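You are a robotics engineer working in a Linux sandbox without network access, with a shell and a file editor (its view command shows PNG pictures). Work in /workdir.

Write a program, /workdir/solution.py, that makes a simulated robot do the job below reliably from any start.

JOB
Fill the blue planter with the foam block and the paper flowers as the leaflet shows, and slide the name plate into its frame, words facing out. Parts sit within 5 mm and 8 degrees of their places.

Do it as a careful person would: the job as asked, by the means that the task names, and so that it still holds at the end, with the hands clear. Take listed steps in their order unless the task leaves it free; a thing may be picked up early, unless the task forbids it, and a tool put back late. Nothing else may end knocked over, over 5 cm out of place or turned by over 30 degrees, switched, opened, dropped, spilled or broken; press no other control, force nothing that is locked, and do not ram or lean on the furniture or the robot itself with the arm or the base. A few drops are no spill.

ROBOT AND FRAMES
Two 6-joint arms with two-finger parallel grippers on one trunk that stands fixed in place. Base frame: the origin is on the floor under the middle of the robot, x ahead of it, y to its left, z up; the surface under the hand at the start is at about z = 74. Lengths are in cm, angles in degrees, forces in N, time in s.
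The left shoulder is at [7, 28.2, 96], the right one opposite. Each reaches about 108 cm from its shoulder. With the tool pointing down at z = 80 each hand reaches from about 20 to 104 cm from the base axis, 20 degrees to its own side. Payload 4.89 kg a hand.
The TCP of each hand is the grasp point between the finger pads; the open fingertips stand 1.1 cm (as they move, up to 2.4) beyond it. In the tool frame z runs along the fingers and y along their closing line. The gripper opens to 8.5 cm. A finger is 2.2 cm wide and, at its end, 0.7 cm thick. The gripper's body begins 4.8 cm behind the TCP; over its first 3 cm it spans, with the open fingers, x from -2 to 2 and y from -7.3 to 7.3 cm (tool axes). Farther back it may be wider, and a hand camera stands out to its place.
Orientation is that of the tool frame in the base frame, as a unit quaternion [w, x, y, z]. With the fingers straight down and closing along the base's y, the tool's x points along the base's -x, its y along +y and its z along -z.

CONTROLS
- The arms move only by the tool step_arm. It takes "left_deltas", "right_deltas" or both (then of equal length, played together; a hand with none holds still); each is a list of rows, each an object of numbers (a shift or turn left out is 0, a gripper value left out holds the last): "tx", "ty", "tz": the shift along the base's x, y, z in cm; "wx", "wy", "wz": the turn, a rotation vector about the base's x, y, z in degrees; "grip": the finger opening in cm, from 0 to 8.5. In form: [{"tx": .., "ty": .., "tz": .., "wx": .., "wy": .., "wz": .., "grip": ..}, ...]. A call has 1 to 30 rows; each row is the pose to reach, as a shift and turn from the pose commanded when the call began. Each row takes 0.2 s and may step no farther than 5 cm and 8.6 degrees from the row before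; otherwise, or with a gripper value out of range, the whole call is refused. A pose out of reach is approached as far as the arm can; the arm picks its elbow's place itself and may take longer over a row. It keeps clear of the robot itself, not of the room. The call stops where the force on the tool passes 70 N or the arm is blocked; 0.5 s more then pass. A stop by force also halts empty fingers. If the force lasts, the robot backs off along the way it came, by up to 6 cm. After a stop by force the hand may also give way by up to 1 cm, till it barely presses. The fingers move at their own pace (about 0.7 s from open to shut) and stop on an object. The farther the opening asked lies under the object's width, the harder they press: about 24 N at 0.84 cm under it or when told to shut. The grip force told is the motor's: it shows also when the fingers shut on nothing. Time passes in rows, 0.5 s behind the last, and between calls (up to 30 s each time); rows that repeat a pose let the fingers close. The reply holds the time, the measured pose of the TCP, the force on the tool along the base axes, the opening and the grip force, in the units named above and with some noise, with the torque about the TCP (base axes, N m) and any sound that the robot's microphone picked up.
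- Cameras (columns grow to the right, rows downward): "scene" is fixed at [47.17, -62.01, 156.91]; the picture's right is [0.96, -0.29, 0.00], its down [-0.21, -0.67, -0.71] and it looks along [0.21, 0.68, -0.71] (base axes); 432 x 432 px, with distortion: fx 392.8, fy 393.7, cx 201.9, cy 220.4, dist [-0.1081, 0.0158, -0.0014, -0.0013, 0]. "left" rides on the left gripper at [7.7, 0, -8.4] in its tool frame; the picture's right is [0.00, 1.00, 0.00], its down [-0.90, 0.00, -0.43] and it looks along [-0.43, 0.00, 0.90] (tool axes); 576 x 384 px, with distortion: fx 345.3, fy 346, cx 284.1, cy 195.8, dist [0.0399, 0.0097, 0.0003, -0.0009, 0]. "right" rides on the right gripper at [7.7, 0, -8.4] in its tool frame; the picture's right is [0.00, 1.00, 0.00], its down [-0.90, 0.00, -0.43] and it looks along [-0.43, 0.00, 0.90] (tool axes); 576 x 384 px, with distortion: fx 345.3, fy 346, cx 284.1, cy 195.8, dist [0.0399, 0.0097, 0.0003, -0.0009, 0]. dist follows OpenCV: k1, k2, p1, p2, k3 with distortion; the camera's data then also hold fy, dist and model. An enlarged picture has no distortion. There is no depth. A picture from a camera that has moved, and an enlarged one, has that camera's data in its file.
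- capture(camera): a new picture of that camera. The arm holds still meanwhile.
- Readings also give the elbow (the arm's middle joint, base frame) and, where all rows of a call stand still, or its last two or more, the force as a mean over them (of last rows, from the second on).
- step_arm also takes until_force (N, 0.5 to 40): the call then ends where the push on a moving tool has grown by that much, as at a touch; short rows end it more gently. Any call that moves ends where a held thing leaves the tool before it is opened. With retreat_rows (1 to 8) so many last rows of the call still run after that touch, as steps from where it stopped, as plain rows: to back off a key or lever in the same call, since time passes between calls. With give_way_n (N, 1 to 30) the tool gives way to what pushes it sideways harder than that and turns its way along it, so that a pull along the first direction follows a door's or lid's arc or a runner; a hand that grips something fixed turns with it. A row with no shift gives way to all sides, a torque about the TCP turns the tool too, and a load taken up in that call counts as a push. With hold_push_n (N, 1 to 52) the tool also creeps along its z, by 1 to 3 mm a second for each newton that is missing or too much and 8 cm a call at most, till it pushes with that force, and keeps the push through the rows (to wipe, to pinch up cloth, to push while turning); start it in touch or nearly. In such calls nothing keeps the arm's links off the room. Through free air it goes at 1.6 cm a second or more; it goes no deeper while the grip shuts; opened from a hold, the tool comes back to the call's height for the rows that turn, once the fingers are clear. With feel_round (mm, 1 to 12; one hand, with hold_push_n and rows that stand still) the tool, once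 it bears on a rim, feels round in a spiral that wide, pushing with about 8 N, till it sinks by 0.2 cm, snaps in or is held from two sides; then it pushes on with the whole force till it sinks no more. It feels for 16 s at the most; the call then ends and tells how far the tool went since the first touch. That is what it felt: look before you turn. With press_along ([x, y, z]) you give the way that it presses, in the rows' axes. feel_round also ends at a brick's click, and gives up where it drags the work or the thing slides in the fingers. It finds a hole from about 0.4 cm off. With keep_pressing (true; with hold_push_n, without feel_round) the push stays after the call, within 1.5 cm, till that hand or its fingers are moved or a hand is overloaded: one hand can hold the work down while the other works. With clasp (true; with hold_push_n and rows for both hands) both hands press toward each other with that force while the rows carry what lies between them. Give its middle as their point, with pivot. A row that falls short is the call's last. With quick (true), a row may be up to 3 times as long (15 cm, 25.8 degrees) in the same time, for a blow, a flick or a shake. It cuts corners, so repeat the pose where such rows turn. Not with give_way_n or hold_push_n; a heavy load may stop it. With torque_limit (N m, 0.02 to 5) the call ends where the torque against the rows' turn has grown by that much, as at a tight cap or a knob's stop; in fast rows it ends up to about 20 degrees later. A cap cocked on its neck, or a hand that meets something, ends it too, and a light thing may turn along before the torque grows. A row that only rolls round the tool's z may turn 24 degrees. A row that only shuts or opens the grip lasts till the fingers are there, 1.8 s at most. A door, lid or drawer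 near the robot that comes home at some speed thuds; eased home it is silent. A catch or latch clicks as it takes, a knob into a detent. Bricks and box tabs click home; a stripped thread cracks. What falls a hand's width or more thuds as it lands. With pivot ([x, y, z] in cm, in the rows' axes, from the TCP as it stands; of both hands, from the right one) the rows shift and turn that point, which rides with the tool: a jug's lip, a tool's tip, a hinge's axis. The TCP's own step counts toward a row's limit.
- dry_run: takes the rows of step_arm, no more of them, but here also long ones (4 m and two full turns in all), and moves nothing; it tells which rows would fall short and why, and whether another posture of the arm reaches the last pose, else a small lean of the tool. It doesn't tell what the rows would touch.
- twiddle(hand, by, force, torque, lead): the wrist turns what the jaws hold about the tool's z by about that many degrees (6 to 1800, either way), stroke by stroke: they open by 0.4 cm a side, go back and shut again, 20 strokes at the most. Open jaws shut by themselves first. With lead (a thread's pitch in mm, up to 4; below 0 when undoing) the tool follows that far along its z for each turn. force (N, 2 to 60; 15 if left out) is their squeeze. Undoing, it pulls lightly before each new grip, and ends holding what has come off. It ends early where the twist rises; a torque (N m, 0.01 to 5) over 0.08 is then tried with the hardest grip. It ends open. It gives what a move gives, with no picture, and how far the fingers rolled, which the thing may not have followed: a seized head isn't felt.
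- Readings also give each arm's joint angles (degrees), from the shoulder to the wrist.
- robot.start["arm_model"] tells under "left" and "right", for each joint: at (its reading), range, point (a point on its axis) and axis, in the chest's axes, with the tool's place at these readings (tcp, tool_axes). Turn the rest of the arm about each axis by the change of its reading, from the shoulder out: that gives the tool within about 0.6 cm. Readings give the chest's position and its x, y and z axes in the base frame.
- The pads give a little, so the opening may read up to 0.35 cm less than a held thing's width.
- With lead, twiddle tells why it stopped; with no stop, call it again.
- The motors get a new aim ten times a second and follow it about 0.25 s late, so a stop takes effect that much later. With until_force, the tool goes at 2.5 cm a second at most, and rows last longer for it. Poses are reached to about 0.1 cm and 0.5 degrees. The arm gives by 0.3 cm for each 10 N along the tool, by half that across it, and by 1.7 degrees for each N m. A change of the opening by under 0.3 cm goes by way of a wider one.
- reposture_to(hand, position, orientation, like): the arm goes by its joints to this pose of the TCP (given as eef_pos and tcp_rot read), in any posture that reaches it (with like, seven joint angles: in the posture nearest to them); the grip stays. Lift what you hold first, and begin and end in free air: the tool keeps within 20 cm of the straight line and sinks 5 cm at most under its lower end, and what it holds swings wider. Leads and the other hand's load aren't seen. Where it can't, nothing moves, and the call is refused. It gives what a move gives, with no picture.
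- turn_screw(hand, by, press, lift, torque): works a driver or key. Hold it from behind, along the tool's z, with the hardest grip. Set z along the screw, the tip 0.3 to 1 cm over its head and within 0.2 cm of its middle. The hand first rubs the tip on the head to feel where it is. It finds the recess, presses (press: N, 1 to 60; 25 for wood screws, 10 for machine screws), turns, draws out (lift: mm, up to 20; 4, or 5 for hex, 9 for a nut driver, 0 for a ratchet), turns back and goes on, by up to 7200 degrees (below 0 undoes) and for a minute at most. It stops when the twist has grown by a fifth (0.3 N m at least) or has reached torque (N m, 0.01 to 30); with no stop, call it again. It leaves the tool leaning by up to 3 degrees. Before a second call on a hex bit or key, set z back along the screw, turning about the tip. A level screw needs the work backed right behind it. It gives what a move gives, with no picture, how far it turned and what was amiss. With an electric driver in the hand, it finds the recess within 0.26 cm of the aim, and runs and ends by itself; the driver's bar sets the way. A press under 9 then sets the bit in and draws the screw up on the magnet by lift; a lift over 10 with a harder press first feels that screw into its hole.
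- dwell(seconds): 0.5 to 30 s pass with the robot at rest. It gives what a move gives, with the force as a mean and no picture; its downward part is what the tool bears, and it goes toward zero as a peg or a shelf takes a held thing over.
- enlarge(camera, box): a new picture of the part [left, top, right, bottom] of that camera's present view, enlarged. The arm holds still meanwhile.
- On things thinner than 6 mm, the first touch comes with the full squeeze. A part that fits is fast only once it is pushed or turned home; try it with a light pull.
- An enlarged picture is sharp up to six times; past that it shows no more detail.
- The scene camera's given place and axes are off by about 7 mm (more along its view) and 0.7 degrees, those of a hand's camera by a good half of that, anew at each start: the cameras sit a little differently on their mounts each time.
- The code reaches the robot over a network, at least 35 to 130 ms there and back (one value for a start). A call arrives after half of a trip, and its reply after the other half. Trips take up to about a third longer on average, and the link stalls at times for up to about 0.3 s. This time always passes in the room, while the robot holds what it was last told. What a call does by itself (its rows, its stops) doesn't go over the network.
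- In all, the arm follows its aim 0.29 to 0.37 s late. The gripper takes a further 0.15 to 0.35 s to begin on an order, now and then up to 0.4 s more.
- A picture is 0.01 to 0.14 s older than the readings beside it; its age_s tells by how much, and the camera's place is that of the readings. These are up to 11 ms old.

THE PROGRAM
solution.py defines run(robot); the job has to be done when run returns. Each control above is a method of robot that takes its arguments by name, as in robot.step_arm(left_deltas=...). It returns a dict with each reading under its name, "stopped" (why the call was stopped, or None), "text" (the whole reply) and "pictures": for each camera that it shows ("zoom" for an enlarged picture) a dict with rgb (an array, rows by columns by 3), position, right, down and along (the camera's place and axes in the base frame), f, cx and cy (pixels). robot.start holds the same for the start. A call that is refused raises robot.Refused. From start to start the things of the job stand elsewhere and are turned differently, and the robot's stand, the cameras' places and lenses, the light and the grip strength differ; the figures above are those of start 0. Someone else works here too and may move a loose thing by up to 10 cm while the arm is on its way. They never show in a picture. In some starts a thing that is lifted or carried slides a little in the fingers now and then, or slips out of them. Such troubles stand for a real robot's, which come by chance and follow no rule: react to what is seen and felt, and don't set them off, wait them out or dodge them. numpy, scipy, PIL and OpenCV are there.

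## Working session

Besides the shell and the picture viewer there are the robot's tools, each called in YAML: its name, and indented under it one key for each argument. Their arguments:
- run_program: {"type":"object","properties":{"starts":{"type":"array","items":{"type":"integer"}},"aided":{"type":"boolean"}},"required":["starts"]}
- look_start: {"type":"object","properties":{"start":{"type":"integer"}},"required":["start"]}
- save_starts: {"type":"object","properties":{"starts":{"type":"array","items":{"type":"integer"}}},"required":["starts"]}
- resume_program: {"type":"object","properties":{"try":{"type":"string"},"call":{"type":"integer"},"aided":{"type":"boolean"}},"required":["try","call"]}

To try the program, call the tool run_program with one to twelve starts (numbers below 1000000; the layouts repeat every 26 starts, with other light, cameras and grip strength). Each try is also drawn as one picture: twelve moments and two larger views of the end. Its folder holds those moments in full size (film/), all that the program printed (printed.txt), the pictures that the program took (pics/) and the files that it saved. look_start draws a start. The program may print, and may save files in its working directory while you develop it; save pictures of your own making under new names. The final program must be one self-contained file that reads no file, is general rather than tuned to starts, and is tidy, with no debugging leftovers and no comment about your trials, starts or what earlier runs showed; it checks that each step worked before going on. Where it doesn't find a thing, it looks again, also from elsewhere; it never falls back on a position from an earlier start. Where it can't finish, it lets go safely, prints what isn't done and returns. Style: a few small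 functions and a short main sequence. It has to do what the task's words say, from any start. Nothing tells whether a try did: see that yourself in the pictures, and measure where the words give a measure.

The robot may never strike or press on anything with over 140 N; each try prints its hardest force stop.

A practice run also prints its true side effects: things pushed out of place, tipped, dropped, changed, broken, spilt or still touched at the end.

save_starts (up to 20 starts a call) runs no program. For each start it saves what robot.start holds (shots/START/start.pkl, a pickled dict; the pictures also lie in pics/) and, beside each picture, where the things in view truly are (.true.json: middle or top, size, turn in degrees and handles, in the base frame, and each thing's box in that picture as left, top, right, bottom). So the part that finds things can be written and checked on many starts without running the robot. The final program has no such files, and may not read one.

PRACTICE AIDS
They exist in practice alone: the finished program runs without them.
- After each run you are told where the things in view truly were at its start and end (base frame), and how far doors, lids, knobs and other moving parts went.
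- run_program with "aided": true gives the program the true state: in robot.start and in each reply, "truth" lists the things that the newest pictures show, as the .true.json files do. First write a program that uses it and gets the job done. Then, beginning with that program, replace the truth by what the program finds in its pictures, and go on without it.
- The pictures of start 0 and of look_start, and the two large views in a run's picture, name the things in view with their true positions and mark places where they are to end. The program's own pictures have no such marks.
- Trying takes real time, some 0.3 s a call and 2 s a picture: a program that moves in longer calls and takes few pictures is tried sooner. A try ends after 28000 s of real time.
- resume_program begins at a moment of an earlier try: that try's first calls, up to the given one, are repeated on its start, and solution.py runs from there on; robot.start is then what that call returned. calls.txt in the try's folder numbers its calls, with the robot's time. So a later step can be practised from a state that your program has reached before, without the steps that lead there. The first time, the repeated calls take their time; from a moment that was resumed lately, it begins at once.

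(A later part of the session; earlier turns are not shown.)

```bash
cd /workdir && cat dev/src/55_scene.py dev/src/60_moving.py dev/src/70_survey.py
```

```text
# ---------------------------------------------------------------- the scene

SURE, LIKELY, DOUBTFUL = 0.3, 0.15, 0.02      # the least likeness of a flower


class Scene:
    """Where everything is, as a set of pictures shows it."""

    def __init__(self, pictures, table, earlier=None, least=SURE):
        votes = Votes(pictures, table)
        top = find_table(votes)
        leaflets = find_leaflets(votes, top)
        self.table = table
        ground = ndimage.binary_erosion(top, iterations=3)[..., None]
        self.ground, self.edge = (votes.place(np.argwhere(cells)) for cells in (ground, top[..., None] & ~ground))
        self.planter = Box("planter", PLANTER, find_planter(votes, pictures, earlier))
        self.foam = Box("foam", FOAM, self.planter.pose @ FOAM_HOME)
        self.block = Box("block", PLATE_BLOCK, find_box(votes, "wood", PLATE_BLOCK, PLATE_BLOCK[2], contrast=2))
        self.plate = Box("plate", PLATE, self.block.pose @ PLATE_IN_BLOCK)
        self.planted, self.loose, self.doubtful, self.clutter = {}, [], [], np.empty((0, 3))
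        self.find_filling(votes, pictures)
        self.find_loose(votes, pictures, leaflets, least)
        heights = find_clutter(votes, top & (leaflets == 0), self.points())
        clutter = relief(votes, np.maximum(leaflets, heights))
        self.clutter = clutter[length(self.block.outside(clutter)[:, :2]) > 1.2]

    def find_filling(self, votes, pictures):
        """Finds the foam block, in the planter or not, and the flowers that stand in it."""
        flowers = [Flower(species, colour, np.eye(4)) for species, colour, _ in PLAN]
        self.planted = {i: flower for i, flower in enumerate(flowers) if self.stands_in(flower, i, pictures)}
        if len(self.planted) < 2:
            guesses = [self.foam.pose, *(find_foam(votes, pictures, FOAM[2] + raised) for raised in (0, 2.3, 4.6))]
            self.foam.pose = best_fit(guesses, hole_marks, pictures, LOOSE, 20, "foam block")
        if not self.foam_is_home():
            self.planted = {}

    def find_loose(self, votes, pictures, leaflets, least):
        """Finds the flowers that lie about, and for missing ones the doubtful that a closer look may bear out."""
        level = votes.STEP * np.arange(votes.SHAPE[2])
        room = (leaflets < 1)[..., None] & (level > 0)
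        stems = thin_green(votes, self.foam.skin())
        tulips = rated([guess for _, colour, _ in PLAN[:4]
                        for guess in guesses_from_heads(votes, stems, room, TULIP, colour)], pictures)
        self.admit(tulips, least, self.loose)
        room &= level < 11
        stems = thin_green(votes, np.vstack([part.skin() for part in (self.foam, *self.flowers())]))
        daisies = rated([*guesses_from_heads(votes, stems, room, DAISY, "yellow"),
                         *guesses_from_stems(votes, stems, room)], pictures)
        self.admit(daisies, least, self.loose)
        self.admit(tulips + daisies, DOUBTFUL, self.doubtful)

    def admit(self, candidates, least, found):
        """Adds the flowers with this much likeness that are still wanted and are not one of those found already."""
        for flower in (flower for score, flower in candidates if score > least):
            stem = flower.point(np.linspace(0, flower.species.green, 8))
            apart = all(cKDTree(other.balls()[:, :3]).query(stem)[0].mean() > 1.5 for other in self.flowers() + found)
            wanted = sum(colour == flower.colour for _, colour, _ in PLAN)
            resting = flower.skin()[:, 2].min() < self.table + 7
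            if apart and resting and sum(other.colour == flower.colour for other in self.flowers()) < wanted:
                flower.settle(self.table)
                found.append(flower)

    def flowers(self):
        return [*self.planted.values(), *self.loose]

    def points(self, without=()):
        parts = [self.planter, self.foam, self.block, self.plate, *self.flowers()]
        return np.vstack([self.clutter, *(part.skin() for part in parts if part not in without)])

    def home(self, index):
        """The pose of the flower that stands in this hole, with its x axis toward the front."""
        return self.foam.pose @ shift(HOLES[index] - HOLE_DEPTH * Z) @ spin(Z, -90)

    def stands_in(self, flower, index, pictures):
        """Whether the pictures show the flower at the bottom of this hole."""
        flower.pose = self.home(index)
        return (measure(flower, pictures, IN_HOLE) and sits_at(flower.pose, self.home(index), 0.45)
                and (flower.species is TULIP or petal_colour(flower, pictures) == flower.colour))

    def foam_is_home(self):
        return sits_at(self.foam.pose, self.planter.pose @ FOAM_HOME)

    def plate_is_home(self):
        return sits_at(self.plate.pose, self.planter.pose @ PLATE_HOME)

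    def faces_away(self):
        return axis(self.planter.pose, 1)[0] < 0.3 and not self.contents()

    def bouquet(self):
        """Points over the planter as it will be when it is full."""
        pose = self.planter.pose @ spin(Z, 180 * self.faces_away())
        flowers = [Flower(species, colour, pose @ FOAM_HOME @ shift(hole - HOLE_DEPTH * Z))
                   for species, colour, hole in PLAN]
        return np.vstack([part.skin() for part in (self.planter, Box("plate", PLATE, pose @ PLATE_HOME), *flowers)])

    def contents(self):
        """The parts that stand in the planter and move with it."""
        boxes = [box for box, home in ((self.foam, self.foam_is_home()), (self.plate, self.plate_is_home())) if home]
        return [*boxes, *self.planted.values()]


def undone(scene):
    """The names of the parts that the scene, if there is one, does not show in their places."""
    steps = [("name plate", scene and scene.plate_is_home()), ("foam block", scene and scene.foam_is_home())]
    steps += [(f"{colour} {kind.name}", scene and i in scene.planted) for i, (kind, colour, _) in enumerate(PLAN)]
    return [name for name, done in steps if not done]
# ---------------------------------------------------------------- moving and looking

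ROW_KEYS = ("tx", "ty", "tz", "wx", "wy", "wz")
WIDE_OPEN, HIGH = 8.5, 108.0
ROOMY, NARROW, DETOURS, SWAY = 1.5, 0.4, 60, 30


def parking(hand):
    return tool_pose(hand, [40, 48 * SIDE[hand], HIGH], -Z, 0)


def line(a, b, step):
    """Poses from a to b in a straight line."""
    way, twist = difference(a, b)
    t = np.linspace(0, 1, int(max(length(way) / step, length(twist) / min(8 * step, 5))) + 2)[1:, None]
    poses = turn(t * twist) @ a
    poses[:, :3, 3] = at(a) + t * way
    return poses


class Arms:
    """The robot's readings, its plain moves and its cameras."""

    def __init__(self, robot):
        self.robot, self.reading = robot, robot.start
        self.cameras = {hand: Camera() for hand in SIDE}
        self.aim = {hand: self.pose(hand) for hand in SIDE}
        self.held = {}      # for a hand that holds a part: that part
        self.move = None    # the latest move that a part was picked up for

    def pose(self, hand):
        pose = shift(self.reading[f"{hand}_eef_pos"])
        pose[:3, :3] = Rotation.from_quat(np.roll(self.reading[f"{hand}_tcp_rot"], -1)).as_matrix()
        return pose

    def gap(self, hand):
        return self.reading[f"{hand}_finger_gap"]

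    def hold(self, hand):
        """The pose of the tool in the frame of the part that it holds."""
        return inverse(self.held[hand].pose) @ self.pose(hand)

    def load(self, hand):
        return moved(inverse(self.pose(hand)), self.held[hand].balls()) if hand in self.held else None

    def balls(self, hand, pose=None):
        pose = self.pose(hand) if pose is None else pose
        return np.column_stack(body_balls(hand, pose, self.gap(hand), self.load(hand))[:2])

    def step(self, hand, rows, **options):
        before = self.pose(hand)
        self.reading = self.robot.step_arm(**{f"{hand}_deltas": rows}, **options)
        if hand in self.held:
            self.held[hand].pose = self.pose(hand) @ inverse(before) @ self.held[hand].pose
            if "left the tool" in str(self.reading["stopped"]) or self.gap(hand) < 0.08:
                self.aim[hand], self.held[hand].pose = self.pose(hand), self.move.start
                raise Trouble(f"the {self.held.pop(hand)} slipped out of the fingers")

    def follow(self, hand, poses, **options):
        """Runs through the poses, and tells whether the hand got to the end."""
        poses = np.concatenate([poses, poses[-1:]])
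        for part in np.array_split(poses, (len(poses) - 1) // 30 + 1):
            rows = np.hstack(difference(self.aim[hand], part)).tolist()
            self.step(hand, [dict(zip(ROW_KEYS, row)) for row in rows], **options)
            miss, twist = difference(part[-1], self.pose(hand))
            if self.reading["stopped"] or length(miss) > 0.8 or length(twist) > 3:
                self.aim[hand] = self.pose(hand)
                return False
            self.aim[hand] = shift(0.25 * miss) @ part[-1]
        return True

    def slide(self, hand, goal, step=1.0, **options):
        return self.follow(hand, line(self.aim[hand], goal, step), **options)

    def grip(self, hand, opening):
        self.held.pop(hand, None)
        if abs(self.gap(hand) - opening) > 0.1:
            self.step(hand, [{"grip": float(opening)}] * 2)

    def picture(self, hand, points=None):
        """A new picture of the hand's camera, enlarged round the points if there are any."""
        if points is None:
            data = self.robot.capture(camera=hand)["pictures"][hand]
            return Picture(data, self.cameras[hand], moved(self.pose(hand), gripper_balls(self.gap(hand))))
        lens = self.robot.start["pictures"][hand]
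        local = carry(inverse(self.pose(hand) @ CAMERA @ self.cameras[hand].seat), points)
        depth = np.maximum(local[:, 2:], 3)
        pixels = lens["f"] * local[:, :2] / depth + [lens["cx"], lens["cy"]]
        whole = np.array(lens["rgb"].shape[1::-1])
        half = (np.ptp(pixels, axis=0) / 2 + 2.5 * lens["f"] / depth.min()) / whole
        half = np.clip(half.max(), 0.1, 0.5) * whole
        centre = np.clip((pixels.min(0) + pixels.max(0)) / 2, half, whole - half)
        box = np.r_[centre - half, centre + half].round().astype(int).tolist()
        return Picture(self.robot.enlarge(camera=hand, box=box)["pictures"]["zoom"], self.cameras[hand], [])


class Rig(Arms):
    """Arms that find their way through the scene."""

    scene = table = None
    bumps = ()      # the grasps that the fingers were held up on their way to

    def obstacles(self, without=()):
        return cKDTree(self.scene.points([*without, *self.held.values()]) if self.scene else np.zeros((1, 3)))

    def room(self, hand, poses, gap, obstacles, other, load=None, slack=0, reached=False, girth=ARM_WITH_MARGIN):
        """How much room hand, arm and load have at each pose; less than none if out of reach.

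        other holds balls over the other arm. With slack, the obstacles count as so much smaller.
        Poses marked as reached count as within reach.
        """
        centres, radii, able = body_balls(hand, poses, gap, load, girth)
        able = able | reached
        centres, room = centres[able], np.full(able.shape, -9.0)
        spare = centres[..., 2] - radii - (self.scene.table if self.scene else TABLE_GUESS) + 0.3
        for i, radius in enumerate(1.1 * radii):
            near = obstacles.query(centres[:, i], distance_upper_bound=radius + 3)[0]
            spare[:, i] = np.minimum(spare[:, i], near - radius + slack)
        for ball in other:
            spare = np.minimum(spare, length(centres - ball[:3]) - radii - ball[3] - 1)
        room[able] = np.minimum(spare.min(-1), 3)
        return room

    def routes(self, hand, goal, detours):
        """The stops of plain routes to the goal, and then of so many detours."""
        def raised(pose, height):
            for blend in (0, 0.3, 0.6, 1):
                place = at(pose) + blend * 0.3 * (at(parking(hand)) - at(pose))
                stop = tool_pose(hand, [*place[:2], max(place[2], height)],
                                 axis(pose, 2) * (1 - blend) - Z * blend, wrist_roll(hand, pose))
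                if arm_balls(hand, stop)[1]:
                    break
            return stop

        start = self.aim[hand]
        yield [start, goal]
        for height in (HIGH - 20, HIGH - 12, HIGH - 4, HIGH + 2):
            yield [start, raised(start, height), raised(goal, height), goal]
        random = np.random.default_rng(0)
        for _ in range(detours):
            place = random.uniform([35, -30, HIGH - 15], [70, 50, HIGH + 8]) * [1, SIDE[hand], 1]
            middle = tool_pose(hand, place, -Z, wrist_roll(hand, (start, goal)[random.integers(2)]))
            ends = [raised(shift(random.uniform([-8, -6, 0], [5, 6, 0])) @ pose @ shift(-Z * random.uniform(0, 6)),
                           random.uniform(HIGH - 25, HIGH)) for pose in (start, goal)]
            yield [start, ends[0], middle, ends[1], goal]

    def is_free(self, hand, poses, obstacles, margin, sway):
        """Whether there is this margin all along the poses; toward the ends, about as little as there will do.

        On the way, a load also needs the room to swing by sway degrees between the pads.
        """
        load, travelled = self.load(hand), np.r_[0, np.cumsum(length(np.diff(at(poses), axis=0)))]
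        to_go = travelled[-1] - travelled
        if sway:
            swung = poses[(travelled > 3) & (to_go > 12), None] @ spin(Y, [-sway, sway])
            if np.any(obstacles.query(carry(swung, load[:, :3]), distance_upper_bound=4)[0] < load[:, 3]):
                return False
        leaving = (np.cumsum(arm_balls(hand, poses)[1]) == 0) & (np.arange(len(poses)) < 10)
        room = self.room(hand, poses, self.gap(hand), obstacles, self.balls(OTHER[hand]), load, reached=leaving)
        enough = [np.clip(end, -1, 0.6 * abs(end)) - 0.1 + 0.15 * np.maximum(distance - 3, 0)
                  for end, distance in ((room[0], travelled), (room[-1], to_go))]
        return room[-1] > -0.3 and np.all(room[1:] >= np.minimum(np.minimum(*enough), margin)[1:])

    def free_ways(self, hand, goal, detours):
        """The poses along routes to the goal that lead through free air, the roomy ones first."""
        obstacles = self.obstacles()
        demands = [(ROOMY, SWAY, 0)] if hand in self.held else []
        demands += [(ROOMY, 0, detours), (NARROW, 0, detours)] if detours else [(ROOMY, 0, 0)]
        for margin, sway, count in demands:
            for stops in self.routes(hand, goal, count):
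                poses = np.concatenate([[self.aim[hand]], sweep(hand, stops)])
                if self.is_free(hand, poses, obstacles, margin, sway):
                    yield np.concatenate([poses[1:], [goal]])

    def travel(self, hand, goal, detours):
        poses = next(self.free_ways(hand, goal, detours), None)
        if poses is not None and self.follow(hand, poses):
            return
        if poses is not None and self.reading["stopped"]:
            raise Trouble(f"the {hand} arm was held up")
        raise NoWay(f"there is no free way for the {hand} arm")

    def go(self, hand, goal, alone=False):
        """Brings the hand to the goal; the other hand makes way if it has to and is empty."""
        other = OTHER[hand]
        if not (alone or other in self.held or self.is_parked(other)):
            with suppress(NoWay):
                return self.travel(hand, goal, 0)
            self.park(other, alone=True)
        self.travel(hand, goal, DETOURS)

    def is_parked(self, hand):
        return length(at(self.pose(hand)) - at(parking(hand))) < 2

    def park(self, hand, alone=False):
        if not self.is_parked(hand):
            self.go(hand, parking(hand), alone)

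    def viewpoints(self, hand, targets, ways, distance, without, other):
        """Costs and poses for the hand to see the targets, as nearly as can be from one of the ways."""
        sides = heading(*grid(np.arange(0, 360, 10), np.arange(24, 90, 8)).reshape(-1, 2).T)
        cost = angle(sides[:, None], np.reshape(ways, (-1, 3))).min(1)
        sides, cost = sides[cost < 65], cost[cost < 65]
        eyes = (targets.min(0) + targets.max(0)) / 2 + distance * sides
        sight = targets + np.linspace(0.05, 0.9, 30)[:, None, None, None] * (eyes[:, None] - targets)
        hidden = self.obstacles(without).query(sight, distance_upper_bound=0.6)[0] < 0.6
        if OTHER[hand] in self.held:
            for centre, radius in zip(*body_balls(OTHER[hand], self.pose(OTHER[hand]), self.gap(OTHER[hand]))[:2]):
                hidden |= length(sight - centre) < radius
        cost += 120 * hidden.any(0).mean(-1)
        poses = frame(eyes, -sides, X)[:, None] @ spin(Z, np.arange(0, 360, 30)) @ inverse(CAMERA)
        local = carry(inverse(poses @ CAMERA), targets)
        beyond = (abs(local[..., :2] / local[..., 2:] + [0, 0.08]) > [0.72, 0.42]).any(-1).mean(-1)
        cost = (cost[:, None] + 100 * beyond + 0.1 * angle(axis(poses, 2), -Z)
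                + 0.04 * abs(wrist_roll(hand, poses) - wrist_roll(hand, self.aim[hand]))
                + 0.1 * length(at(poses) - at(self.aim[hand])))
        free = self.room(hand, poses, WIDE_OPEN, self.obstacles(), other) >= 2
        return zip(cost[free], poses[free])

    def face(self, targets, ways, distance=26, without=(), hands=SIDE, clear_of=None):
        """Brings the empty hand that sees the targets best to its viewpoint, and names it.

        clear_of is a pose that the other hand is about to take.
        """
        views = []
        for hand in (hand for hand in hands if hand not in self.held):
            other = OTHER[hand]
            stops = [self.pose(other) if other in self.held else parking(other)]
            balls = np.vstack([self.balls(other, pose) for pose in stops + [clear_of] * (clear_of is not None)])
            options = self.viewpoints(hand, targets, ways, distance, without, balls)
            views += [(cost, hand, pose) for cost, pose in options]
        views.sort(key=lambda view: view[0])
        for _, hand, pose in (views[rank] for rank in (0, 3, 10, 25, 50, 100) if rank < len(views)):
            with suppress(NoWay):
                self.go(hand, pose)
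                self.grip(hand, WIDE_OPEN)
                return hand
        raise Trouble("there is no place to look from")

    def look(self, targets, ways, distance=26, without=()):
        return self.picture(self.face(targets, ways, distance, without), targets)
# ---------------------------------------------------------------- the survey

# Where a hand looks from: x, y to its own side, the camera's side, and the tool's lean along x and y.
LOOKOUTS = [(50, 34, 180, 0, 0), (47, 8, 180, 0.05, 0), (50, 2, 90, 0, 0), (68, -4, 90, 0, -0.35),
            (72, 14, 270, 0, 0), (90, 22, 90, 0.45, 0), (94, 28, 35, 0.35, -0.2), (78, 40, 90, 0, -0.1)]
PRINT = WORDS_AT + [3 * X, -3 * X, 1.5 * Z]


def overview(rig, hand, offset):
    side, pictures = SIDE[hand], []
    rig.park(OTHER[hand])
    rig.grip(hand, WIDE_OPEN)
    for x, y, camera, lean_x, lean_y in LOOKOUTS:
        with suppress(NoWay):
            rig.go(hand, frame(offset + [x, side * y - 4, HIGH], np.array([lean_x, side * lean_y, -1]),
                               heading(side * camera)))
        pictures.append(rig.picture(hand))
    if rig.cameras[hand].gains is None:
        rig.cameras[hand].balance(pictures)
    return pictures


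def first_survey(rig, pictures):
    """Calibrates the cameras on the foam's holes, from afar and then from close by."""
    cameras = list(rig.cameras.values())
    for camera in cameras:
        camera.seat = np.eye(4)
    foam = find_foam(Votes(pictures, TABLE_GUESS), pictures, FOAM[2])
    foam = calibrate(cameras, pictures, foam)[0]
    rig.scene = Scene(pictures, at(foam)[2] - FOAM[2])
    for hand in ("right", "left"):
        for way, distance in ((heading(-120, 45), 28), (Z, 21), (heading(120, 45), 28)):
            pictures.append(rig.picture(rig.face(carry(foam, HOLES), way, distance, hands=[hand])))
    foam, counts, error = calibrate(cameras, pictures, foam)
    note("calibrated", counts, round(error, 3), at(foam))
    if min(counts) < 30 or error > 0.03:
        raise Trouble("the cameras do not agree")
    rig.table = at(foam)[2] - FOAM[2]


def see_plate(rig, pose, free):
    """Looks for the plate's print round this pose, and tells whether it is there."""
    plate = rig.scene.plate
    guess = Box(plate.name, PLATE, pose)
    pictures = [rig.look(carry(pose, PRINT), way, without=[plate]) for way in beside(-axis(pose, 1), 30, 40)]
    found = measure(guess, pictures, free)
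    if found:
        plate.pose = guess.pose
    return found


def front_views(rig):
    """Two pictures of all that is to stand in the foam."""
    home = rig.scene.planter.pose @ FOAM_HOME
    targets = carry(home, grid([-9, 9], [0], [1, 13]).reshape(-1, 3))
    return [rig.look(targets, way, 34, rig.scene.flowers()) for way in beside(-axis(home, 1), 30, 38)]


def close_views(rig, flowers, offset):
    """Pictures of each of the flowers from three sides, as far as there are places to look from."""
    pictures = []
    for flower, side in product(flowers, offset + np.array([0, 120, 240])):
        with suppress(Trouble):
            pictures.append(rig.picture(rig.face(flower.balls()[:, :3], heading(side, 50), 24)))
    return pictures


def survey(rig, number):
    """Looks over the whole table, each time from somewhat different places."""
    offset = 2.5 * heading(140 * number) * (number > 0)
    pictures = [picture for hand in SIDE for picture in overview(rig, hand, offset)]
    if rig.table is None:
        first_survey(rig, pictures)
    fitted = rig.scene.plate_is_home()
    if rig.scene.foam_is_home():
        pictures += front_views(rig)
    scene = rig.scene = Scene(pictures, rig.table, rig.scene)
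    note("doubtful", *[f"{f} {f.point(9 if f.species is TULIP else 3.65).round(1)}" for f in scene.doubtful])
    if scene.doubtful:
        pictures += close_views(rig, scene.doubtful[:3], 40 * number)
        scene = rig.scene = Scene(pictures, rig.table, scene, LIKELY)
    note("scene", round(scene.table, 2), "planter", at(scene.planter.pose), round(azimuth(axis(scene.planter.pose, 0)), 1), "foam", at(scene.foam.pose), list(scene.planted))
    note("loose", *[f"{f} {f.point(9 if f.species is TULIP else 3.65).round(1)}" for f in scene.loose])
    if fitted:
        see_plate(rig, scene.planter.pose @ PLATE_HOME, BETWEEN_PADS)
```

```bash
cd /workdir && cat dev/src/80_handling.py dev/src/90_steps.py; cat dev/rec.py dev/resume.py dev/mkstate.py dev/off.py dev/final.py; ls runs | tail -30; ls runs/021_start206 runs/021_start206/pics | head -80
```

```text
# ---------------------------------------------------------------- picking up and putting down

APPROACH, LEAST_ROOM, SLACK = 8.0, 0.42, 0.7


@dataclass
class Grasps:
    """Ways to take a part at one place."""
    poses: np.ndarray       # of the tool, in the part's frame
    costs: np.ndarray
    widths: tuple           # the least and the most that the fingers may find there
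    opening: float


@dataclass
class Move:
    """How a part is to be taken and where it is to be let go."""
    cost: float
    hand: str
    part: object
    start: np.ndarray       # the part's pose, or one that looks the same
    goal: np.ndarray
    grasp: np.ndarray
    widths: tuple
    opening: float


def hand_costs(rig, hand, poses, opening, obstacles, slack=0):
    """How awkward it is for the hand to come straight in to each of the poses."""
    other = rig.balls(OTHER[hand], parking(OTHER[hand]))
    room = np.where(arm_balls(hand, shift(APPROACH * Z) @ poses)[1], 3.0, -9.0)
    for back in (0, 1.5, 3.5, APPROACH):
        fit_so_far = room >= LEAST_ROOM
        more = rig.room(hand, poses[fit_so_far] @ shift(-back * Z), opening, obstacles, other, slack=slack)
        room[fit_so_far] = np.minimum(room[fit_so_far], more)
    across = np.maximum(-SIDE[hand] * at(poses)[..., 1], 0)
    bumps = sum((length(at(poses) - at(bump)) < 1) & (angle(axis(poses, 2), axis(bump, 2)) < 22) for bump in rig.bumps)
    cost = 1.5 * np.maximum(1.5 - room, 0) + 0.04 * across + 0.002 * abs(wrist_roll(hand, poses)) + 5 * bumps
    return np.where((room >= LEAST_ROOM) & ((bumps == 0) | (slack > 0)), cost, np.inf)


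def plan_move(rig, part, starts, grasps, goals, start_costs=0, goal_costs=0, slack=0):
    """The best move of the part to one of the goals, or None. The goals may differ from grasp to grasp."""
    obstacles, moves = rig.obstacles([part]), []
    goals = np.broadcast_to(goals, (len(goals), *grasps.poses.shape))
    for hand in SIDE:
        begin = hand_costs(rig, hand, starts[:, None] @ grasps.poses, grasps.opening, obstacles, slack)
        usable = np.isfinite(begin.min(0))
        if usable.any():
            poses, ends = grasps.poses[usable], goals[:, usable]
            begin = begin[:, usable] + np.reshape(start_costs, (-1, 1))
            end = hand_costs(rig, hand, ends @ poses, grasps.opening, obstacles) + np.reshape(goal_costs, (-1, 1))
            total = begin.min(0) + end.min(0) + grasps.costs[usable]
            best = total.argmin()
            moves.append(Move(total[best], hand, part, starts[begin[:, best].argmin()],
                              ends[end[:, best].argmin(), best], poses[best], grasps.widths, grasps.opening))
    return min((move for move in moves if move.cost < np.inf), key=lambda move: move.cost, default=None)


def plan_box(rig, box, goal, depth):
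    """The move of a box that is gripped from above, so deep and as near its middle as can be."""
    width, offsets = box.size[1], np.repeat([0, -0.15, 0.15, -0.3, 0.3], 2) * box.size[0]
    poses = frame(np.outer(offsets, X) + Z * (finger_reach(width) - depth), -Z, X) @ spin(Z, [0, 180] * 5)
    for spare, slack in ((1.7, 0), (0.9, 0), (0.9, SLACK)):
        grasps = Grasps(poses, 0.5 * abs(offsets), (width, width), min(width + spare, WIDE_OPEN))
        if move := plan_move(rig, box, box.pose[None], grasps, goal[None, None], slack=slack):
            return move
    raise Trouble(f"the {box} cannot be reached")


def flower_grasps(flower, handle, spare):
    """The grasps at this handle, with the fingers so much wider open than need be."""
    places, radii = np.array(flower.species.girth)[:, 1:]
    own, opening = moved(inverse(flower.pose), flower.balls()), handle.widths[1] + spare
    poses, costs = [], []
    for slant, depth, roll in product(handle.slants, handle.depths, handle.rolls):
        cos, sin = np.cos(np.radians(slant)), np.sin(np.radians(slant))
        place = handle.place or np.min(places - (1.35 + radii * abs(cos)) / sin)
        way = -(cos * Z + sin * X)
        pose = frame(place * Z + (depth - finger_reach(opening)) * way, way, -Z) @ spin(Z, roll)
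        body = moved(pose, gripper_balls(opening)[-7:])[:, None]
        clear = np.min(length(own[:, :3] - body[..., :3]) - own[:, 3] - body[..., 3]) > 0
        if clear and (handle.place or depth + 0.6 * abs(cos) > 0.2):
            poses.append(pose)
            costs.append(-4 * depth - 0.5 * place)
    return Grasps(np.array(poses), np.array(costs), handle.widths, opening)


def spun(flower):
    """Poses that look the same as the flower's, and how far their x axes are turned from the top."""
    sides = np.arange(-180, 180, 10)
    return frame(at(flower.pose), axis(flower.pose, 2), Z + 0.01 * X) @ spin(Z, sides), abs(sides)


def plan_flower(rig, flower, grasps, goals, goal_costs, slack=0):
    starts, sides = spun(flower)
    return plan_move(rig, flower, starts, grasps, goals, 0.02 * sides, goal_costs, slack)


def pick_up(rig, move, free=None):
    """Takes the part; with free, its pose is first corrected in these ways by a look from close by."""
    hand, part = move.hand, move.part
    note("pick", part, hand, round(move.cost, 2), "tool z", axis(move.start @ move.grasp, 2), "grasp", at(move.grasp), axis(move.grasp, 2))
    part.pose = move.start
    rig.park(OTHER[hand])
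    rig.grip(hand, move.opening)
    rig.go(hand, part.pose @ move.grasp @ shift(-APPROACH * Z))
    if free is not None:
        seen = measure(part, [rig.picture(hand, part.balls()[:, :3])], free)
        if not (seen and sits_at(part.pose, move.start, 1.5, 8)):
            raise Trouble(f"the {part} is not seen where it was")
    grasp = part.pose @ move.grasp
    rig.slide(hand, grasp @ shift(-APPROACH * Z))
    rig.slide(hand, grasp @ shift(-Z), 0.5, until_force=4)
    if not rig.slide(hand, grasp, 0.2, until_force=4):
        rig.slide(hand, shift(0.2 * Z) @ rig.aim[hand])
    if length(at(grasp) - at(rig.pose(hand))) > 0.5:
        rig.bumps += (grasp,)
    else:
        rig.grip(hand, 0)
        note("gap", rig.gap(hand), at(rig.pose(hand)) - at(grasp))
        if max(move.widths[0] - 0.5, 0.1) < rig.gap(hand) < move.widths[1] + 0.4:
            rig.held[hand], rig.move = part, move
            part.pose = rig.pose(hand) @ inverse(move.grasp)
            rig.slide(hand, shift(APPROACH * Z) @ rig.aim[hand], 0.6)
            return
    let_go(rig, hand, move.opening)
    raise Trouble(f"the fingers did not get the {part}")


def let_go(rig, hand, opening):
    rig.grip(hand, opening)
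    rig.slide(hand, rig.aim[hand] @ shift(-APPROACH * Z), 0.6)


def bring(rig, hand, pose):
    """Carries the held part to this pose."""
    rig.go(hand, pose @ rig.hold(hand))


def set_down(rig, move):
    """Lowers the held part to the move's goal, or until it stands on something, and lets go."""
    bring(rig, move.hand, shift(APPROACH * Z) @ move.goal)
    goal = move.goal @ rig.hold(move.hand)
    if rig.slide(move.hand, shift(Z) @ goal, 0.5, until_force=4):
        rig.slide(move.hand, goal, 0.2, until_force=4)
    let_go(rig, move.hand, move.opening)


def ease_through(rig, hand, stops, force, near_enough):
    """Leads the held part slowly through these poses; backs out and tells so if it meets a force."""
    hold, start = rig.hold(hand), rig.aim[hand]
    stops = [start, *(stops @ hold)]
    poses = np.concatenate([[*line(a, b, 0.3), b] for a, b in zip(stops[:-1], stops[1:])])
    done = rig.follow(hand, poses, until_force=force)
    note("ease", done, len(poses), at(rig.pose(hand)) - at(stops[-1]), rig.reading[f"{hand}_wrist_force"])
    if done or length(at(rig.pose(hand)) - at(stops[-1])) < near_enough:
        return True
    rig.slide(hand, shift(Z * (at(start) - at(rig.aim[hand]))[2]) @ rig.aim[hand], 0.4)
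    return False
# ---------------------------------------------------------------- the steps of the job

@dataclass(frozen=True)
class Fitting:
    """How a box goes into the planter; everything is in the planter's frame."""
    home: np.ndarray
    waiting: tuple      # the shift from home at which the other hand looks at it
    marks: np.ndarray   # points of the box that this hand should see
    view: tuple         # from how far to the side and how high, in degrees
    way_in: list        # for the leading bottom corner: shift along x and y, height over the rim, tilts

    def stops(self, box):
        corner, steps = box.size * [0.5, 0.5, -1], np.array(self.way_in, float)
        places = steps[:, :3] + (at(self.home) + corner) * [1, 1, 0]
        return shift(places) @ turn(np.c_[steps[:, 3:], np.zeros(len(steps))]) @ shift(-corner)


# On its way in, each box dips one corner first and then feels for two walls in turn.
PLATE_FITTING = Fitting(
    PLATE_HOME, (0, -3, 7), grid([-3.5, 3.5], [-0.15], [-4.4, -2.3]).reshape(-1, 3), (25, 28),
    [(-0.45, -0.3, 0.7, 0, 0), (-0.45, -0.3, -0.3, 0, 0), (-0.45, 0.15, -0.3, 0, 0), (-0.45, 0.13, -0.9, 0, 4.3),
     (0.27, 0.13, -0.9, 0, 4.3), (0.23, 0.12, -1.0, 0, 0), (0.23, 0.1, -2.6, 0, 0)])
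FOAM_FITTING = Fitting(
    FOAM_HOME, (0, -8, 9), HOLES, (50, 45),
    [(-0.45, -0.4, 0.7, -8, 2.2), (-0.45, -0.4, -0.4, -8, 2.2), (0.32, -0.4, -0.4, -8, 2.2), (0.25, -0.4, -0.4, -8, 0),
     (0.25, 0.25, -0.4, -8, 0), (0.24, 0.17, -0.5, 0, 0), (0.24, 0.17, -2.1, 0, 0)])
RIM = grid([-11, 11], [-3.2, 3.2], [0]).reshape(-1, 3)
ROUNDS, SPARE_MOVES, DROP = 20, 5, 0.2


def follow_planter(rig, guide, pictures):
    """Measures the planter again by a guide: its own rim, or the holes of the foam in it.

    Tells whether the pictures showed it about where it was; if not, it is searched for.
    """
    scene, seen = rig.scene, replace(guide)
    found = (measure(seen, pictures, UPRIGHT if guide is scene.foam else ON_TABLE)
             and sits_at(seen.pose, guide.pose, 1.0, 4))
    motion = seen.pose @ inverse(guide.pose)
    if not found:
        pictures = overview(rig, next(hand for hand in SIDE if hand not in rig.held), 0 * Z)
        motion = find_planter(Votes(pictures, rig.table), pictures, scene) @ inverse(scene.planter.pose)
    for part in [scene.planter, *scene.contents()]:
        if part not in rig.held.values():
            part.pose = motion @ part.pose
    return found


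def free_places(rig, flower):
    """Other poses in which the flower could lie, and their costs; best where both hands can take it for planting."""
    scene = rig.scene
    obstacles = cKDTree(np.vstack([scene.points([flower]), scene.bouquet(), scene.edge]))
    rest = frame(STEM_RADIUS * Z, heading(np.arange(0, 360, 20), flower.species.slope), Z)
    poses = (shift(scene.ground[::37])[:, None] @ rest).reshape(-1, 4, 4)
    balls = moved(inverse(flower.pose), flower.balls())[::2]
    centres = carry(poses, balls[:, :3])
    room = np.minimum(obstacles.query(centres, distance_upper_bound=6)[0] - balls[:, 3], 4).min(1)
    costs = 0.05 * length(at(poses) - at(scene.planter.pose) + 12 * X) - room
    costs[(room < 0.8) | (length(at(poses) - at(flower.pose)) < 3)] = np.inf
    best = np.argsort(costs)[:900]
    grasp = flower_grasps(flower, replace(FOR_PLANTING, slants=[59], depths=[0]), 1.4).poses[0]
    easier, harder = np.sort([hand_costs(rig, hand, poses[best] @ grasp, 2, obstacles) for hand in SIDE], 0)
    costs = costs[best] + easier + np.minimum(harder, 6)
    order = np.argsort(costs)[np.r_[0:90:3, 90:900:30]]
    return poses[best[order]], costs[order]


def lay_aside(rig, flowers):
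    """Lays one of the flowers, or else one close to them, on a free part of the table, if it can."""
    crowd = cKDTree(np.vstack([flower.skin() for flower in flowers]))
    near = [f for f in rig.scene.loose if f not in flowers and crowd.query(f.skin())[0].min() < 2.5]
    for slack, flower in product((0, SLACK), sorted(flowers + near, key=lambda f: is_covered(rig.scene, f))):
        places, costs = free_places(rig, flower)
        goals = shift(DROP * Z) @ places[:, None]
        for spare, handle in product((1.4, 0.7), flower.species.handles):
            if move := plan_flower(rig, flower, flower_grasps(flower, handle, spare), goals, costs, slack):
                pick_up(rig, move, SIDEWAYS if handle is STEM else UNTURNED)
                set_down(rig, move)
                flower.pose = shift(-DROP * Z) @ move.goal
                return True
    return False


def is_covered(scene, flower):
    """Whether another flower lies on this one."""
    own = flower.balls()
    for other in (other.balls() for other in scene.loose if other is not flower):
        offsets = other[:, None, :3] - own[:, :3]
        touching = length(offsets) < other[:, None, 3] + own[:, 3] + 0.3
        if touching.any() and unit(offsets[touching].sum(0))[2] > 0.4:
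            return True
    return False


def lies_on_a_box(rig, flower):
    scene = rig.scene
    margins = ((scene.planter, 0.8 if scene.faces_away() else -0.3), (scene.foam, -0.3))
    shadows = [Box(box.name, box.size + 2 * margin * (X + Y), box.pose) for box, margin in margins]
    return any(length(shadow.outside(flower.skin())[:, :2]).min() == 0 for shadow in shadows)


def will_be_hemmed_in(rig, flower):
    """Whether the flower's stem will be out of reach once the planter is full."""
    obstacles = cKDTree(np.vstack([rig.scene.clutter, rig.scene.bouquet()]))
    grasps = flower_grasps(flower, STEM, 0.7)
    poses = spun(flower)[0][:, None] @ grasps.poses
    return all(hand_costs(rig, hand, poses, grasps.opening, obstacles).min() == np.inf for hand in SIDE)


def clear_away(rig, test):
    """Lays aside the flowers that the test holds for, and tells whether none of them is left."""
    for _ in PLAN:
        flowers = [flower for flower in rig.scene.loose if test(rig, flower)]
        if not (flowers and lay_aside(rig, flowers)):
            break
    return not flowers


def turn_planter(rig):
    """Turns the planter round, so that its front can be reached."""
    planter = rig.scene.planter
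    move = plan_box(rig, planter, planter.pose @ spin(Z, 180), 2.2)
    pick_up(rig, move, ON_TABLE)
    set_down(rig, move)


def lower_in(rig, hand, box, fitting):
    """Leads the held box into the planter; the other hand first looks at how it is held."""
    planter, stops = rig.scene.planter, fitting.stops(box)
    for side, height in fitting.view + np.array([(0, 0), (15, 10), (-15, 0), (30, 0), (0, 20)]):
        bring(rig, hand, planter.pose @ shift(fitting.waiting) @ fitting.home)
        marks, rim = carry(box.pose, fitting.marks), carry(planter.pose, RIM)
        watcher = rig.face(np.vstack([marks, rim[::2]]), beside(-axis(planter.pose, 1), side, height), 30,
                           [planter], clear_of=planter.pose @ stops[-1] @ rig.hold(hand))
        from_above = rig.picture(hand)
        if (follow_planter(rig, planter, [rig.picture(watcher, rim), from_above])
                and measure(box, [rig.picture(watcher, marks), from_above], BETWEEN_PADS)):
            rig.slide(hand, planter.pose @ shift(2 * Z) @ stops[0] @ rig.hold(hand))
            rig.slide(hand, planter.pose @ stops[0] @ rig.hold(hand), 0.5)
< truncated lines 300-373 >
...]))])
        watcher = rig.face(targets, beside(axis(flower.pose, 0), side, height), 28, [scene.foam],
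                           clear_of=scene.home(index) @ end @ rig.hold(hand))
        pictures = [rig.picture(watcher, targets), rig.picture(hand, targets[:2])]
        if (follow_planter(rig, scene.foam, [*pictures, rig.picture(watcher)]) and measure(flower, pictures, IN_HAND)
                and stick_in(rig, move, scene.home(index) @ shift(-at(end)) @ end)):
            break
    else:
        raise Trouble(f"the {flower} does not go in")
    let_go(rig, hand, move.opening)
    flower.pose = scene.home(index)
    if not scene.stands_in(flower, index, front_views(rig)):
        raise Trouble(f"the {flower} does not stand in its hole")
    scene.loose.remove(flower)
    scene.planted[index] = flower


def plant_all(rig, species):
    scene, spare_moves = rig.scene, SPARE_MOVES
    while holes := [i for i, (kind, _, _) in enumerate(PLAN) if kind is species and i not in scene.planted]:
        pairs = [(flower, i) for i in holes for flower in scene.loose if flower.colour == PLAN[i][1]]
        pairs = [pair for pair in pairs if not is_covered(scene, pair[0])] or pairs
        if not pairs:
            raise Trouble(f"no {PLAN[holes[0]][1]} {species.name} is to be seen")
        for flower, index in pairs:
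            if move := plan_planting(rig, flower, index):
                plant(rig, move, index)
                break
        else:
            spare_moves -= 1
            if spare_moves < 0 or not lay_aside(rig, [flower for flower, _ in pairs]):
                raise Trouble(f"the {flower} cannot be reached")


def work(rig):
    """Does the steps that are still open, in the leaflet's order."""
    scene = rig.scene
    if not (clear_away(rig, lies_on_a_box) or scene.foam_is_home()):
        raise Trouble("a flower that lies in the way cannot be reached")
    if scene.faces_away():
        turn_planter(rig)
    clear_away(rig, will_be_hemmed_in)
    if not scene.plate_is_home():
        fit_plate(rig)
    if not scene.foam_is_home():
        fit_box(rig, scene.foam, FOAM_FITTING)
        clear_away(rig, will_be_hemmed_in)
    plant_all(rig, TULIP)
    plant_all(rig, DAISY)


def withdraw(rig):
    """Puts back what a hand still holds, and takes both hands out of the way."""
    with suppress(Trouble):
        if rig.held:
            set_down(rig, replace(rig.move, goal=rig.move.start))
    for hand in list(rig.held):
        with suppress(Trouble):
            rig.slide(hand, shift(-30 * Z) @ rig.aim[hand], 0.5, until_force=4)
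        let_go(rig, hand, rig.move.opening)
    for hand in 3 * list(SIDE):
        try:
            rig.park(hand, alone=True)
        except Trouble:
            rig.slide(hand, shift(3 * Z) @ rig.aim[hand], 0.5, until_force=8)


def run(robot):
    rig = Rig(robot)
    for hand in SIDE:
        rig.slide(hand, frame([*at(rig.pose(hand))[:2], HIGH], -Z, -X))
    for number in range(ROUNDS):
        try:
            withdraw(rig)
            expected = undone(rig.scene)
            survey(rig, number)
            note("undone", undone(rig.scene))
            if not undone(rig.scene):
                break
            if len(undone(rig.scene)) > len(expected):
                raise Trouble("a step that was done seems to be undone")
            work(rig)
        except (Trouble, robot.Refused) as trouble:
            note("TROUBLE", trouble)
            print(f"Looking again, because {trouble}.")
    withdraw(rig)
    print(f"Not done: {', '.join(undone(rig.scene))}." if undone(rig.scene) else "The planter is filled.")
import pickle, time
LOG = []
def note(*a):
    with np.printoptions(precision=2, suppress=True, linewidth=200):
        LOG.append(f"[{STATE['n']}] " + " ".join(str(x) for x in a))
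    open("log.txt", "w").write("\n".join(LOG) + "\n")
STATE = {"n": 0, "t0": time.time()}
class Recorder:
    def __init__(self, robot):
        self.robot, self.start, self.Refused, self.calls = robot, robot.start, robot.Refused, []
        pickle.dump(robot.start, open("start.pkl", "wb"))
    def __getattr__(self, name):
        def call(**k):
            if STATE["n"] >= 1500: raise SystemError("dev budget used up")
            r = getattr(self.robot, name)(**k)
            STATE["n"] += 1
            c = dict(r); c["pictures"] = {n: {a: b for a, b in p.items() if a != "rgb"} for n, p in r.get("pictures", {}).items()}
            self.calls.append((name, k, c))
            extra = [l for l in r["text"].split("\n") if not l.startswith(("left_", "right_", "chest", "time")) and "joints allow" not in l]
            if name == "step_arm" and (r["stopped"] or extra): note("  robot:", r["stopped"], str(extra)[:300])
            return r
        return call
_run = run
def run(robot):
    STATE["t0"] = time.time(); rec = Recorder(robot); t = time.process_time()
    try:
        _run(rec)
    finally:
        note("cpu", round(time.process_time() - t), "robot time", rec.calls[-1][2].get("time"))
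        pickle.dump(rec.calls, open("calls.pkl", "wb"))
_init = Rig.__init__
def _restored(rig, robot):
    import pickle
    d = pickle.load(open("/workdir/tmp/state.pkl", "rb"))
    robot.start["pictures"] = d["lens"]
    _init(rig, robot)
    S = rig.scene = Scene.__new__(Scene); rig.table = d["table"]
    for k in ("table", "ground", "edge", "clutter"): setattr(S, k, d[k])
    for k, size in (("planter", PLANTER), ("foam", FOAM), ("block", PLATE_BLOCK), ("plate", PLATE)): setattr(S, k, Box(k, size, d["boxes"][k]))
    fl = lambda f: Flower(TULIP if f[0] == "tulip" else DAISY, f[1], f[2])
    S.loose, S.planted, S.doubtful = [fl(f) for f in d["loose"]], {i: fl(f) for i, f in d["planted"].items()}, []
    for h, (g, s) in d["cams"].items(): rig.cameras[h].gains, rig.cameras[h].seat = g, s
Rig.__init__ = _restored
exec(open('/workdir/dev/off.py').read())
run,n=sys.argv[1],int(sys.argv[2]); G,rig,fr=state(run,n); S=rig.scene
d={k:getattr(S,k) for k in ('table','ground','edge','clutter')}
d.update(boxes={k:getattr(S,k).pose for k in ('planter','foam','block','plate')},loose=[(f.species.name,f.colour,f.pose) for f in S.loose],planted={i:(f.species.name,f.colour,f.pose) for i,f in S.planted.items()},
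  cams={h:(c.gains,c.seat) for h,c in rig.cameras.items()},lens=pickle.load(open(run+'/start.pkl','rb'))['pictures'])
pickle.dump(d,open('/workdir/tmp/state.pkl','wb')); print(list(fr),len(d['loose']),list(d['planted']))
import sys,glob; sys.path.insert(0,'/workdir/dev')
for f in sorted(glob.glob('/workdir/dev/src/*.py')): exec(compile(open(f).read(),f,'exec'))
from util import *
from mont import mont
import time
def load(run,cams=None,files=None):
    cams=cams or {h:Camera() for h in SIDE}; P=[]
    for f in files or sorted(glob.glob(f'{run}/pics/*.png')):
        h=f[:-4].split('_')[-1]
        if h not in SIDE or '/000_' in f: continue
        d=pic(f); T=frame(d['position'],d['along'],d['right'])@inverse(CAMERA); b=gripper_balls(8.5); b[:,:3]=carry(T,b[:,:3])
        p=Picture(d,cams[h],b); p.hand=h; p.name=f; P.append(p)
    for h in SIDE:
        if cams[h].gains is None: cams[h].balance([p for p in P if p.hand==h])
    return P,cams
PAL=np.array([(0,0,0),(90,90,90),(255,255,170),(255,255,255),(40,90,140),(0,170,0),(255,120,0),(200,130,255),(0,0,255),(0,130,255),(0,255,255),(200,0,140)],'u1')
def note(*a): print(*a)
def recorded(run):
    C=pickle.load(open(run+'/calls.pkl','rb')); files=[f for f in sorted(glob.glob(run+'/pics/*.png'),key=lambda f:int(f.split('/')[-1].split('_')[0])) if '/000_' not in f]; it=iter(files)
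    for n,k,r in C:
        for p in r['pictures'].values(): p['file']=next(it)
    return C
def rgb(p):
    if 'rgb' not in p: p['rgb']=np.ascontiguousarray(cv2.imread(p['file'])[...,::-1])
    return p
class End(Exception): pass
class Replay:
    Refused=ValueError
    def __init__(s,run,stop=None): s.start=pickle.load(open(run+'/start.pkl','rb')); s.C=recorded(run); s.n=0; s.stop=stop or len(s.C)
    def __getattr__(s,name):
        def call(**k):
            if s.n>=s.stop: raise End()
            n,k0,r=s.C[s.n]; s.n+=1
            if n!=name: raise End(f'diverged at {s.n}')
            for p in r['pictures'].values(): rgb(p)
            if 'left_eef_pos' in r: s.last=r
            return r
        return call
def replay(run,stop=None):
    """runs the try's own program on its recorded replies; gives its globals and the frames where it ended"""
    import traceback
    src=open(run+'/solution.py').read(); src=src[:src.index('import pickle, time\nLOG')]; G={'note':lambda *a:0,'pickle':type('P',(),{'dump':staticmethod(lambda *a:0)}),'open':lambda *a:0,'__name__':'__main__'}
    exec(compile(src,'sol','exec'),G)
    try: G['run'](Replay(run,stop)); return G,{}
    except Exception as e:
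        fr={f.f_code.co_name:f.f_locals for f,_ in traceback.walk_tb(e.__traceback__)}; print('ended:',repr(e),list(fr)); return G,fr
def pictures(run,cams,a=0,b=None):
    st=pickle.load(open(run+'/start.pkl','rb')); P=[]
    for i,(n,k,r) in enumerate(recorded(run),1):
        if 'left_eef_pos' in r: st=r
        if r['pictures'] and i>=a and (b is None or i<=b):
            h=k['camera']; A=Arms(type('R',(),{'start':st})); p=Picture(rgb(list(r['pictures'].values())[0]),cams[h],A.balls(h)[:len(gripper_balls(0))]); p.hand=h; p.n=i; P.append(p)
    return P
def surveyed(run):
    cams={h:Camera() for h in SIDE}; n=nviews(run); P=pictures(run,cams,0,80)[:n+6]
    for h in SIDE: cams[h].balance([p for p in P[:n] if p.hand==h])
    foam=find_foam(Votes(P[:n],74.),P,5.2); foam,cn,rms=calibrate(list(cams.values()),P,foam)
    return cams,P,Scene(P,at(foam)[2]-5.2)

DEBUG=True
def old_surveyed(st):
    P,cams=load(f'runs/008_start{st}')
    foam=find_foam(Votes(P,74.),P,5.2); foam,cn,rms=calibrate(list(cams.values()),P,foam)
    print('foam z',at(foam)[2],rms); return cams,P,Scene(P,at(foam)[2]-5.2)
def judge(S,T):
    out=[]
    for t in T:
        if 'crepe' in t['name']:
            c=np.array(t['centre']); sp=TULIP if 'tulip' in t['name'] else DAISY
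            fs=[f for f in S.flowers() if f.species is sp and f.colour==t['name'].split()[0]]
            if not fs: out.append(t['name']+' MISSING'); continue
            d=min(length(f.point(9 if sp is TULIP else 3.65)-c) for f in fs); out.append(f"{t['name'][0]}{sp.name[0]} {d:.2f}")
    return out
def measures(run,stop=None):
    """replays a try and keeps the arguments of its measure calls"""
    src=open(run+'/solution.py').read(); src=src[:src.index('import pickle, time\nLOG')]
    import types,copy; M=types.ModuleType('sol'); sys.modules['sol']=M; G=M.__dict__; G.update(note=lambda *a:0,print=lambda *a:0)
    exec(compile(src,'sol','exec'),G); R=Replay(run,stop); out=[]; m=G['measure']
    def spy(part,pictures,free,*a,**k):
        e=dict(n=R.n,name=str(part),pose=part.pose.copy(),pictures=list(pictures),free=free,part=copy.copy(part),tool={h:G['Arms'].pose(type('A',(),{'reading':R.last}),h) for h in SIDE}); r=m(part,pictures,free,*a,**k); e.update(ok=r,after=part.pose.copy()); out.append(e); return r
    G['measure']=spy
    try: G['run'](R)
    except End as e: print('ended',R.n,e)
    return out
def state(run,stop):
    """replays a try with its own program up to a call; gives its module's globals and the rig"""
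    import types,traceback; src=open(run+'/solution.py').read(); src=src[:src.index('import pickle, time\nLOG')]
    M=types.ModuleType('sol'); sys.modules['sol']=M; G=M.__dict__; G.update(note=lambda *a:0,print=lambda *a:0)
    exec(compile(src,'sol','exec'),G); R=Replay(run,stop)
    try: G['run'](R)
    except End as e:
        fr={f.f_code.co_name:f.f_locals for f,_ in traceback.walk_tb(e.__traceback__)}; return G,fr['run']['rig'],fr
def port(S):
    """a scene of another module as one of this module"""
    T=Scene.__new__(Scene); T.__dict__.update(S.__dict__)
    fl=lambda f:Flower(TULIP if f.species.name=='tulip' else DAISY,f.colour,f.pose)
    for k in ('planter','foam','block','plate'): b=getattr(S,k); setattr(T,k,Box(b.name,b.size,b.pose))
    T.loose=[fl(f) for f in S.loose]; T.planted={i:fl(f) for i,f in S.planted.items()}; return T
def nviews(run):
    k=int(run.split('/')[-1][:3]); return 12 if k<16 else 14 if k<18 else 16
import glob,re,ast
parts=[open(f).read().strip('\n') for f in sorted(glob.glob('/workdir/dev/src/*.py'))]
src=re.sub(r'^ *note\(.*\n','','\n\n\n'.join(parts)+'\n',flags=re.M)
assert 'note' not in src; tree=ast.parse(src); open('/workdir/solution.py','w').write(src)
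print('lines',src.count('\n'),'long',[(i,len(l)) for i,l in enumerate(src.split('\n'),1) if len(l)>120])
names=[n.name for n in ast.walk(tree) if isinstance(n,(ast.FunctionDef,ast.ClassDef))]+[n.id for n in ast.walk(tree) if isinstance(n,ast.Name) and isinstance(n.ctx,ast.Store)]+[a.asname or a.name for n in ast.walk(tree) if isinstance(n,(ast.Import,ast.ImportFrom)) for a in n.names]
print('used once:',sorted({n for n in names if len(re.findall(r'\b'+n+r'\b',src))<2}))
for f in ast.walk(tree):
    if isinstance(f,ast.FunctionDef):
        st={n.id for n in ast.walk(f) if isinstance(n,ast.Name) and isinstance(n.ctx,ast.Store)}|{a.arg for a in f.args.args}; ld={n.id for n in ast.walk(f) if isinstance(n,ast.Name) and isinstance(n.ctx,ast.Load)}
        if st-ld-{'_'}: print('unused in',f.name,st-ld)
print('longest',sorted([(f.end_lineno-f.lineno+1,f.name) for f in ast.walk(tree) if isinstance(f,ast.FunctionDef)])[-8:])
018_start148
018_start149
018_start150
018_start151
018_start154
019_start158
019_start159
019_start161
019_start165
019_start168
019_start169
019_start170
019_start173
019_start174
019_start175
019_start176
019_start179
020_start149
021_start183
021_start186
021_start188
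021_start189
021_start190
021_start192
021_start193
021_start197
021_start198
021_start203
021_start204
021_start206
runs/021_start206:
calls.txt
film
film.png
pics
printed.txt
solution.py

runs/021_start206/pics:
000_left.json
000_left.png
000_right.json
000_right.png
000_scene.json
000_scene.png
008_left.json
008_left.png
010_left.json
010_left.png
013_left.json
013_left.png
015_left.json
015_left.png
020_left.json
020_left.png
025_left.json
025_left.png
027_left.json
027_left.png
030_left.json
030_left.png
034_right.json
034_right.png
037_right.json
037_right.png
040_right.json
040_right.png
042_right.json
042_right.png
047_right.json
047_right.png
052_right.json
052_right.png
054_right.json
054_right.png
057_right.json
057_right.png
060_right.json
060_right.png
062_right.json
062_right.png
066_right.json
066_right.png
071_left.json
071_left.png
074_left.json
074_left.png
078_left.json
078_left.png
082_zoom.json
082_zoom.png
098_zoom.json
098_zoom.png
1000_right.json
1000_right.png
1003_right.json
1003_right.png
1005_right.json
1005_right.png
1007_right.json
1007_right.png
1011_zoom.json
1011_zoom.png
1013_zoom.json
1013_zoom.png
1015_zoom.json
1015_zoom.png
1017_zoom.json
1017_zoom.png
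1019_zoom.json
```

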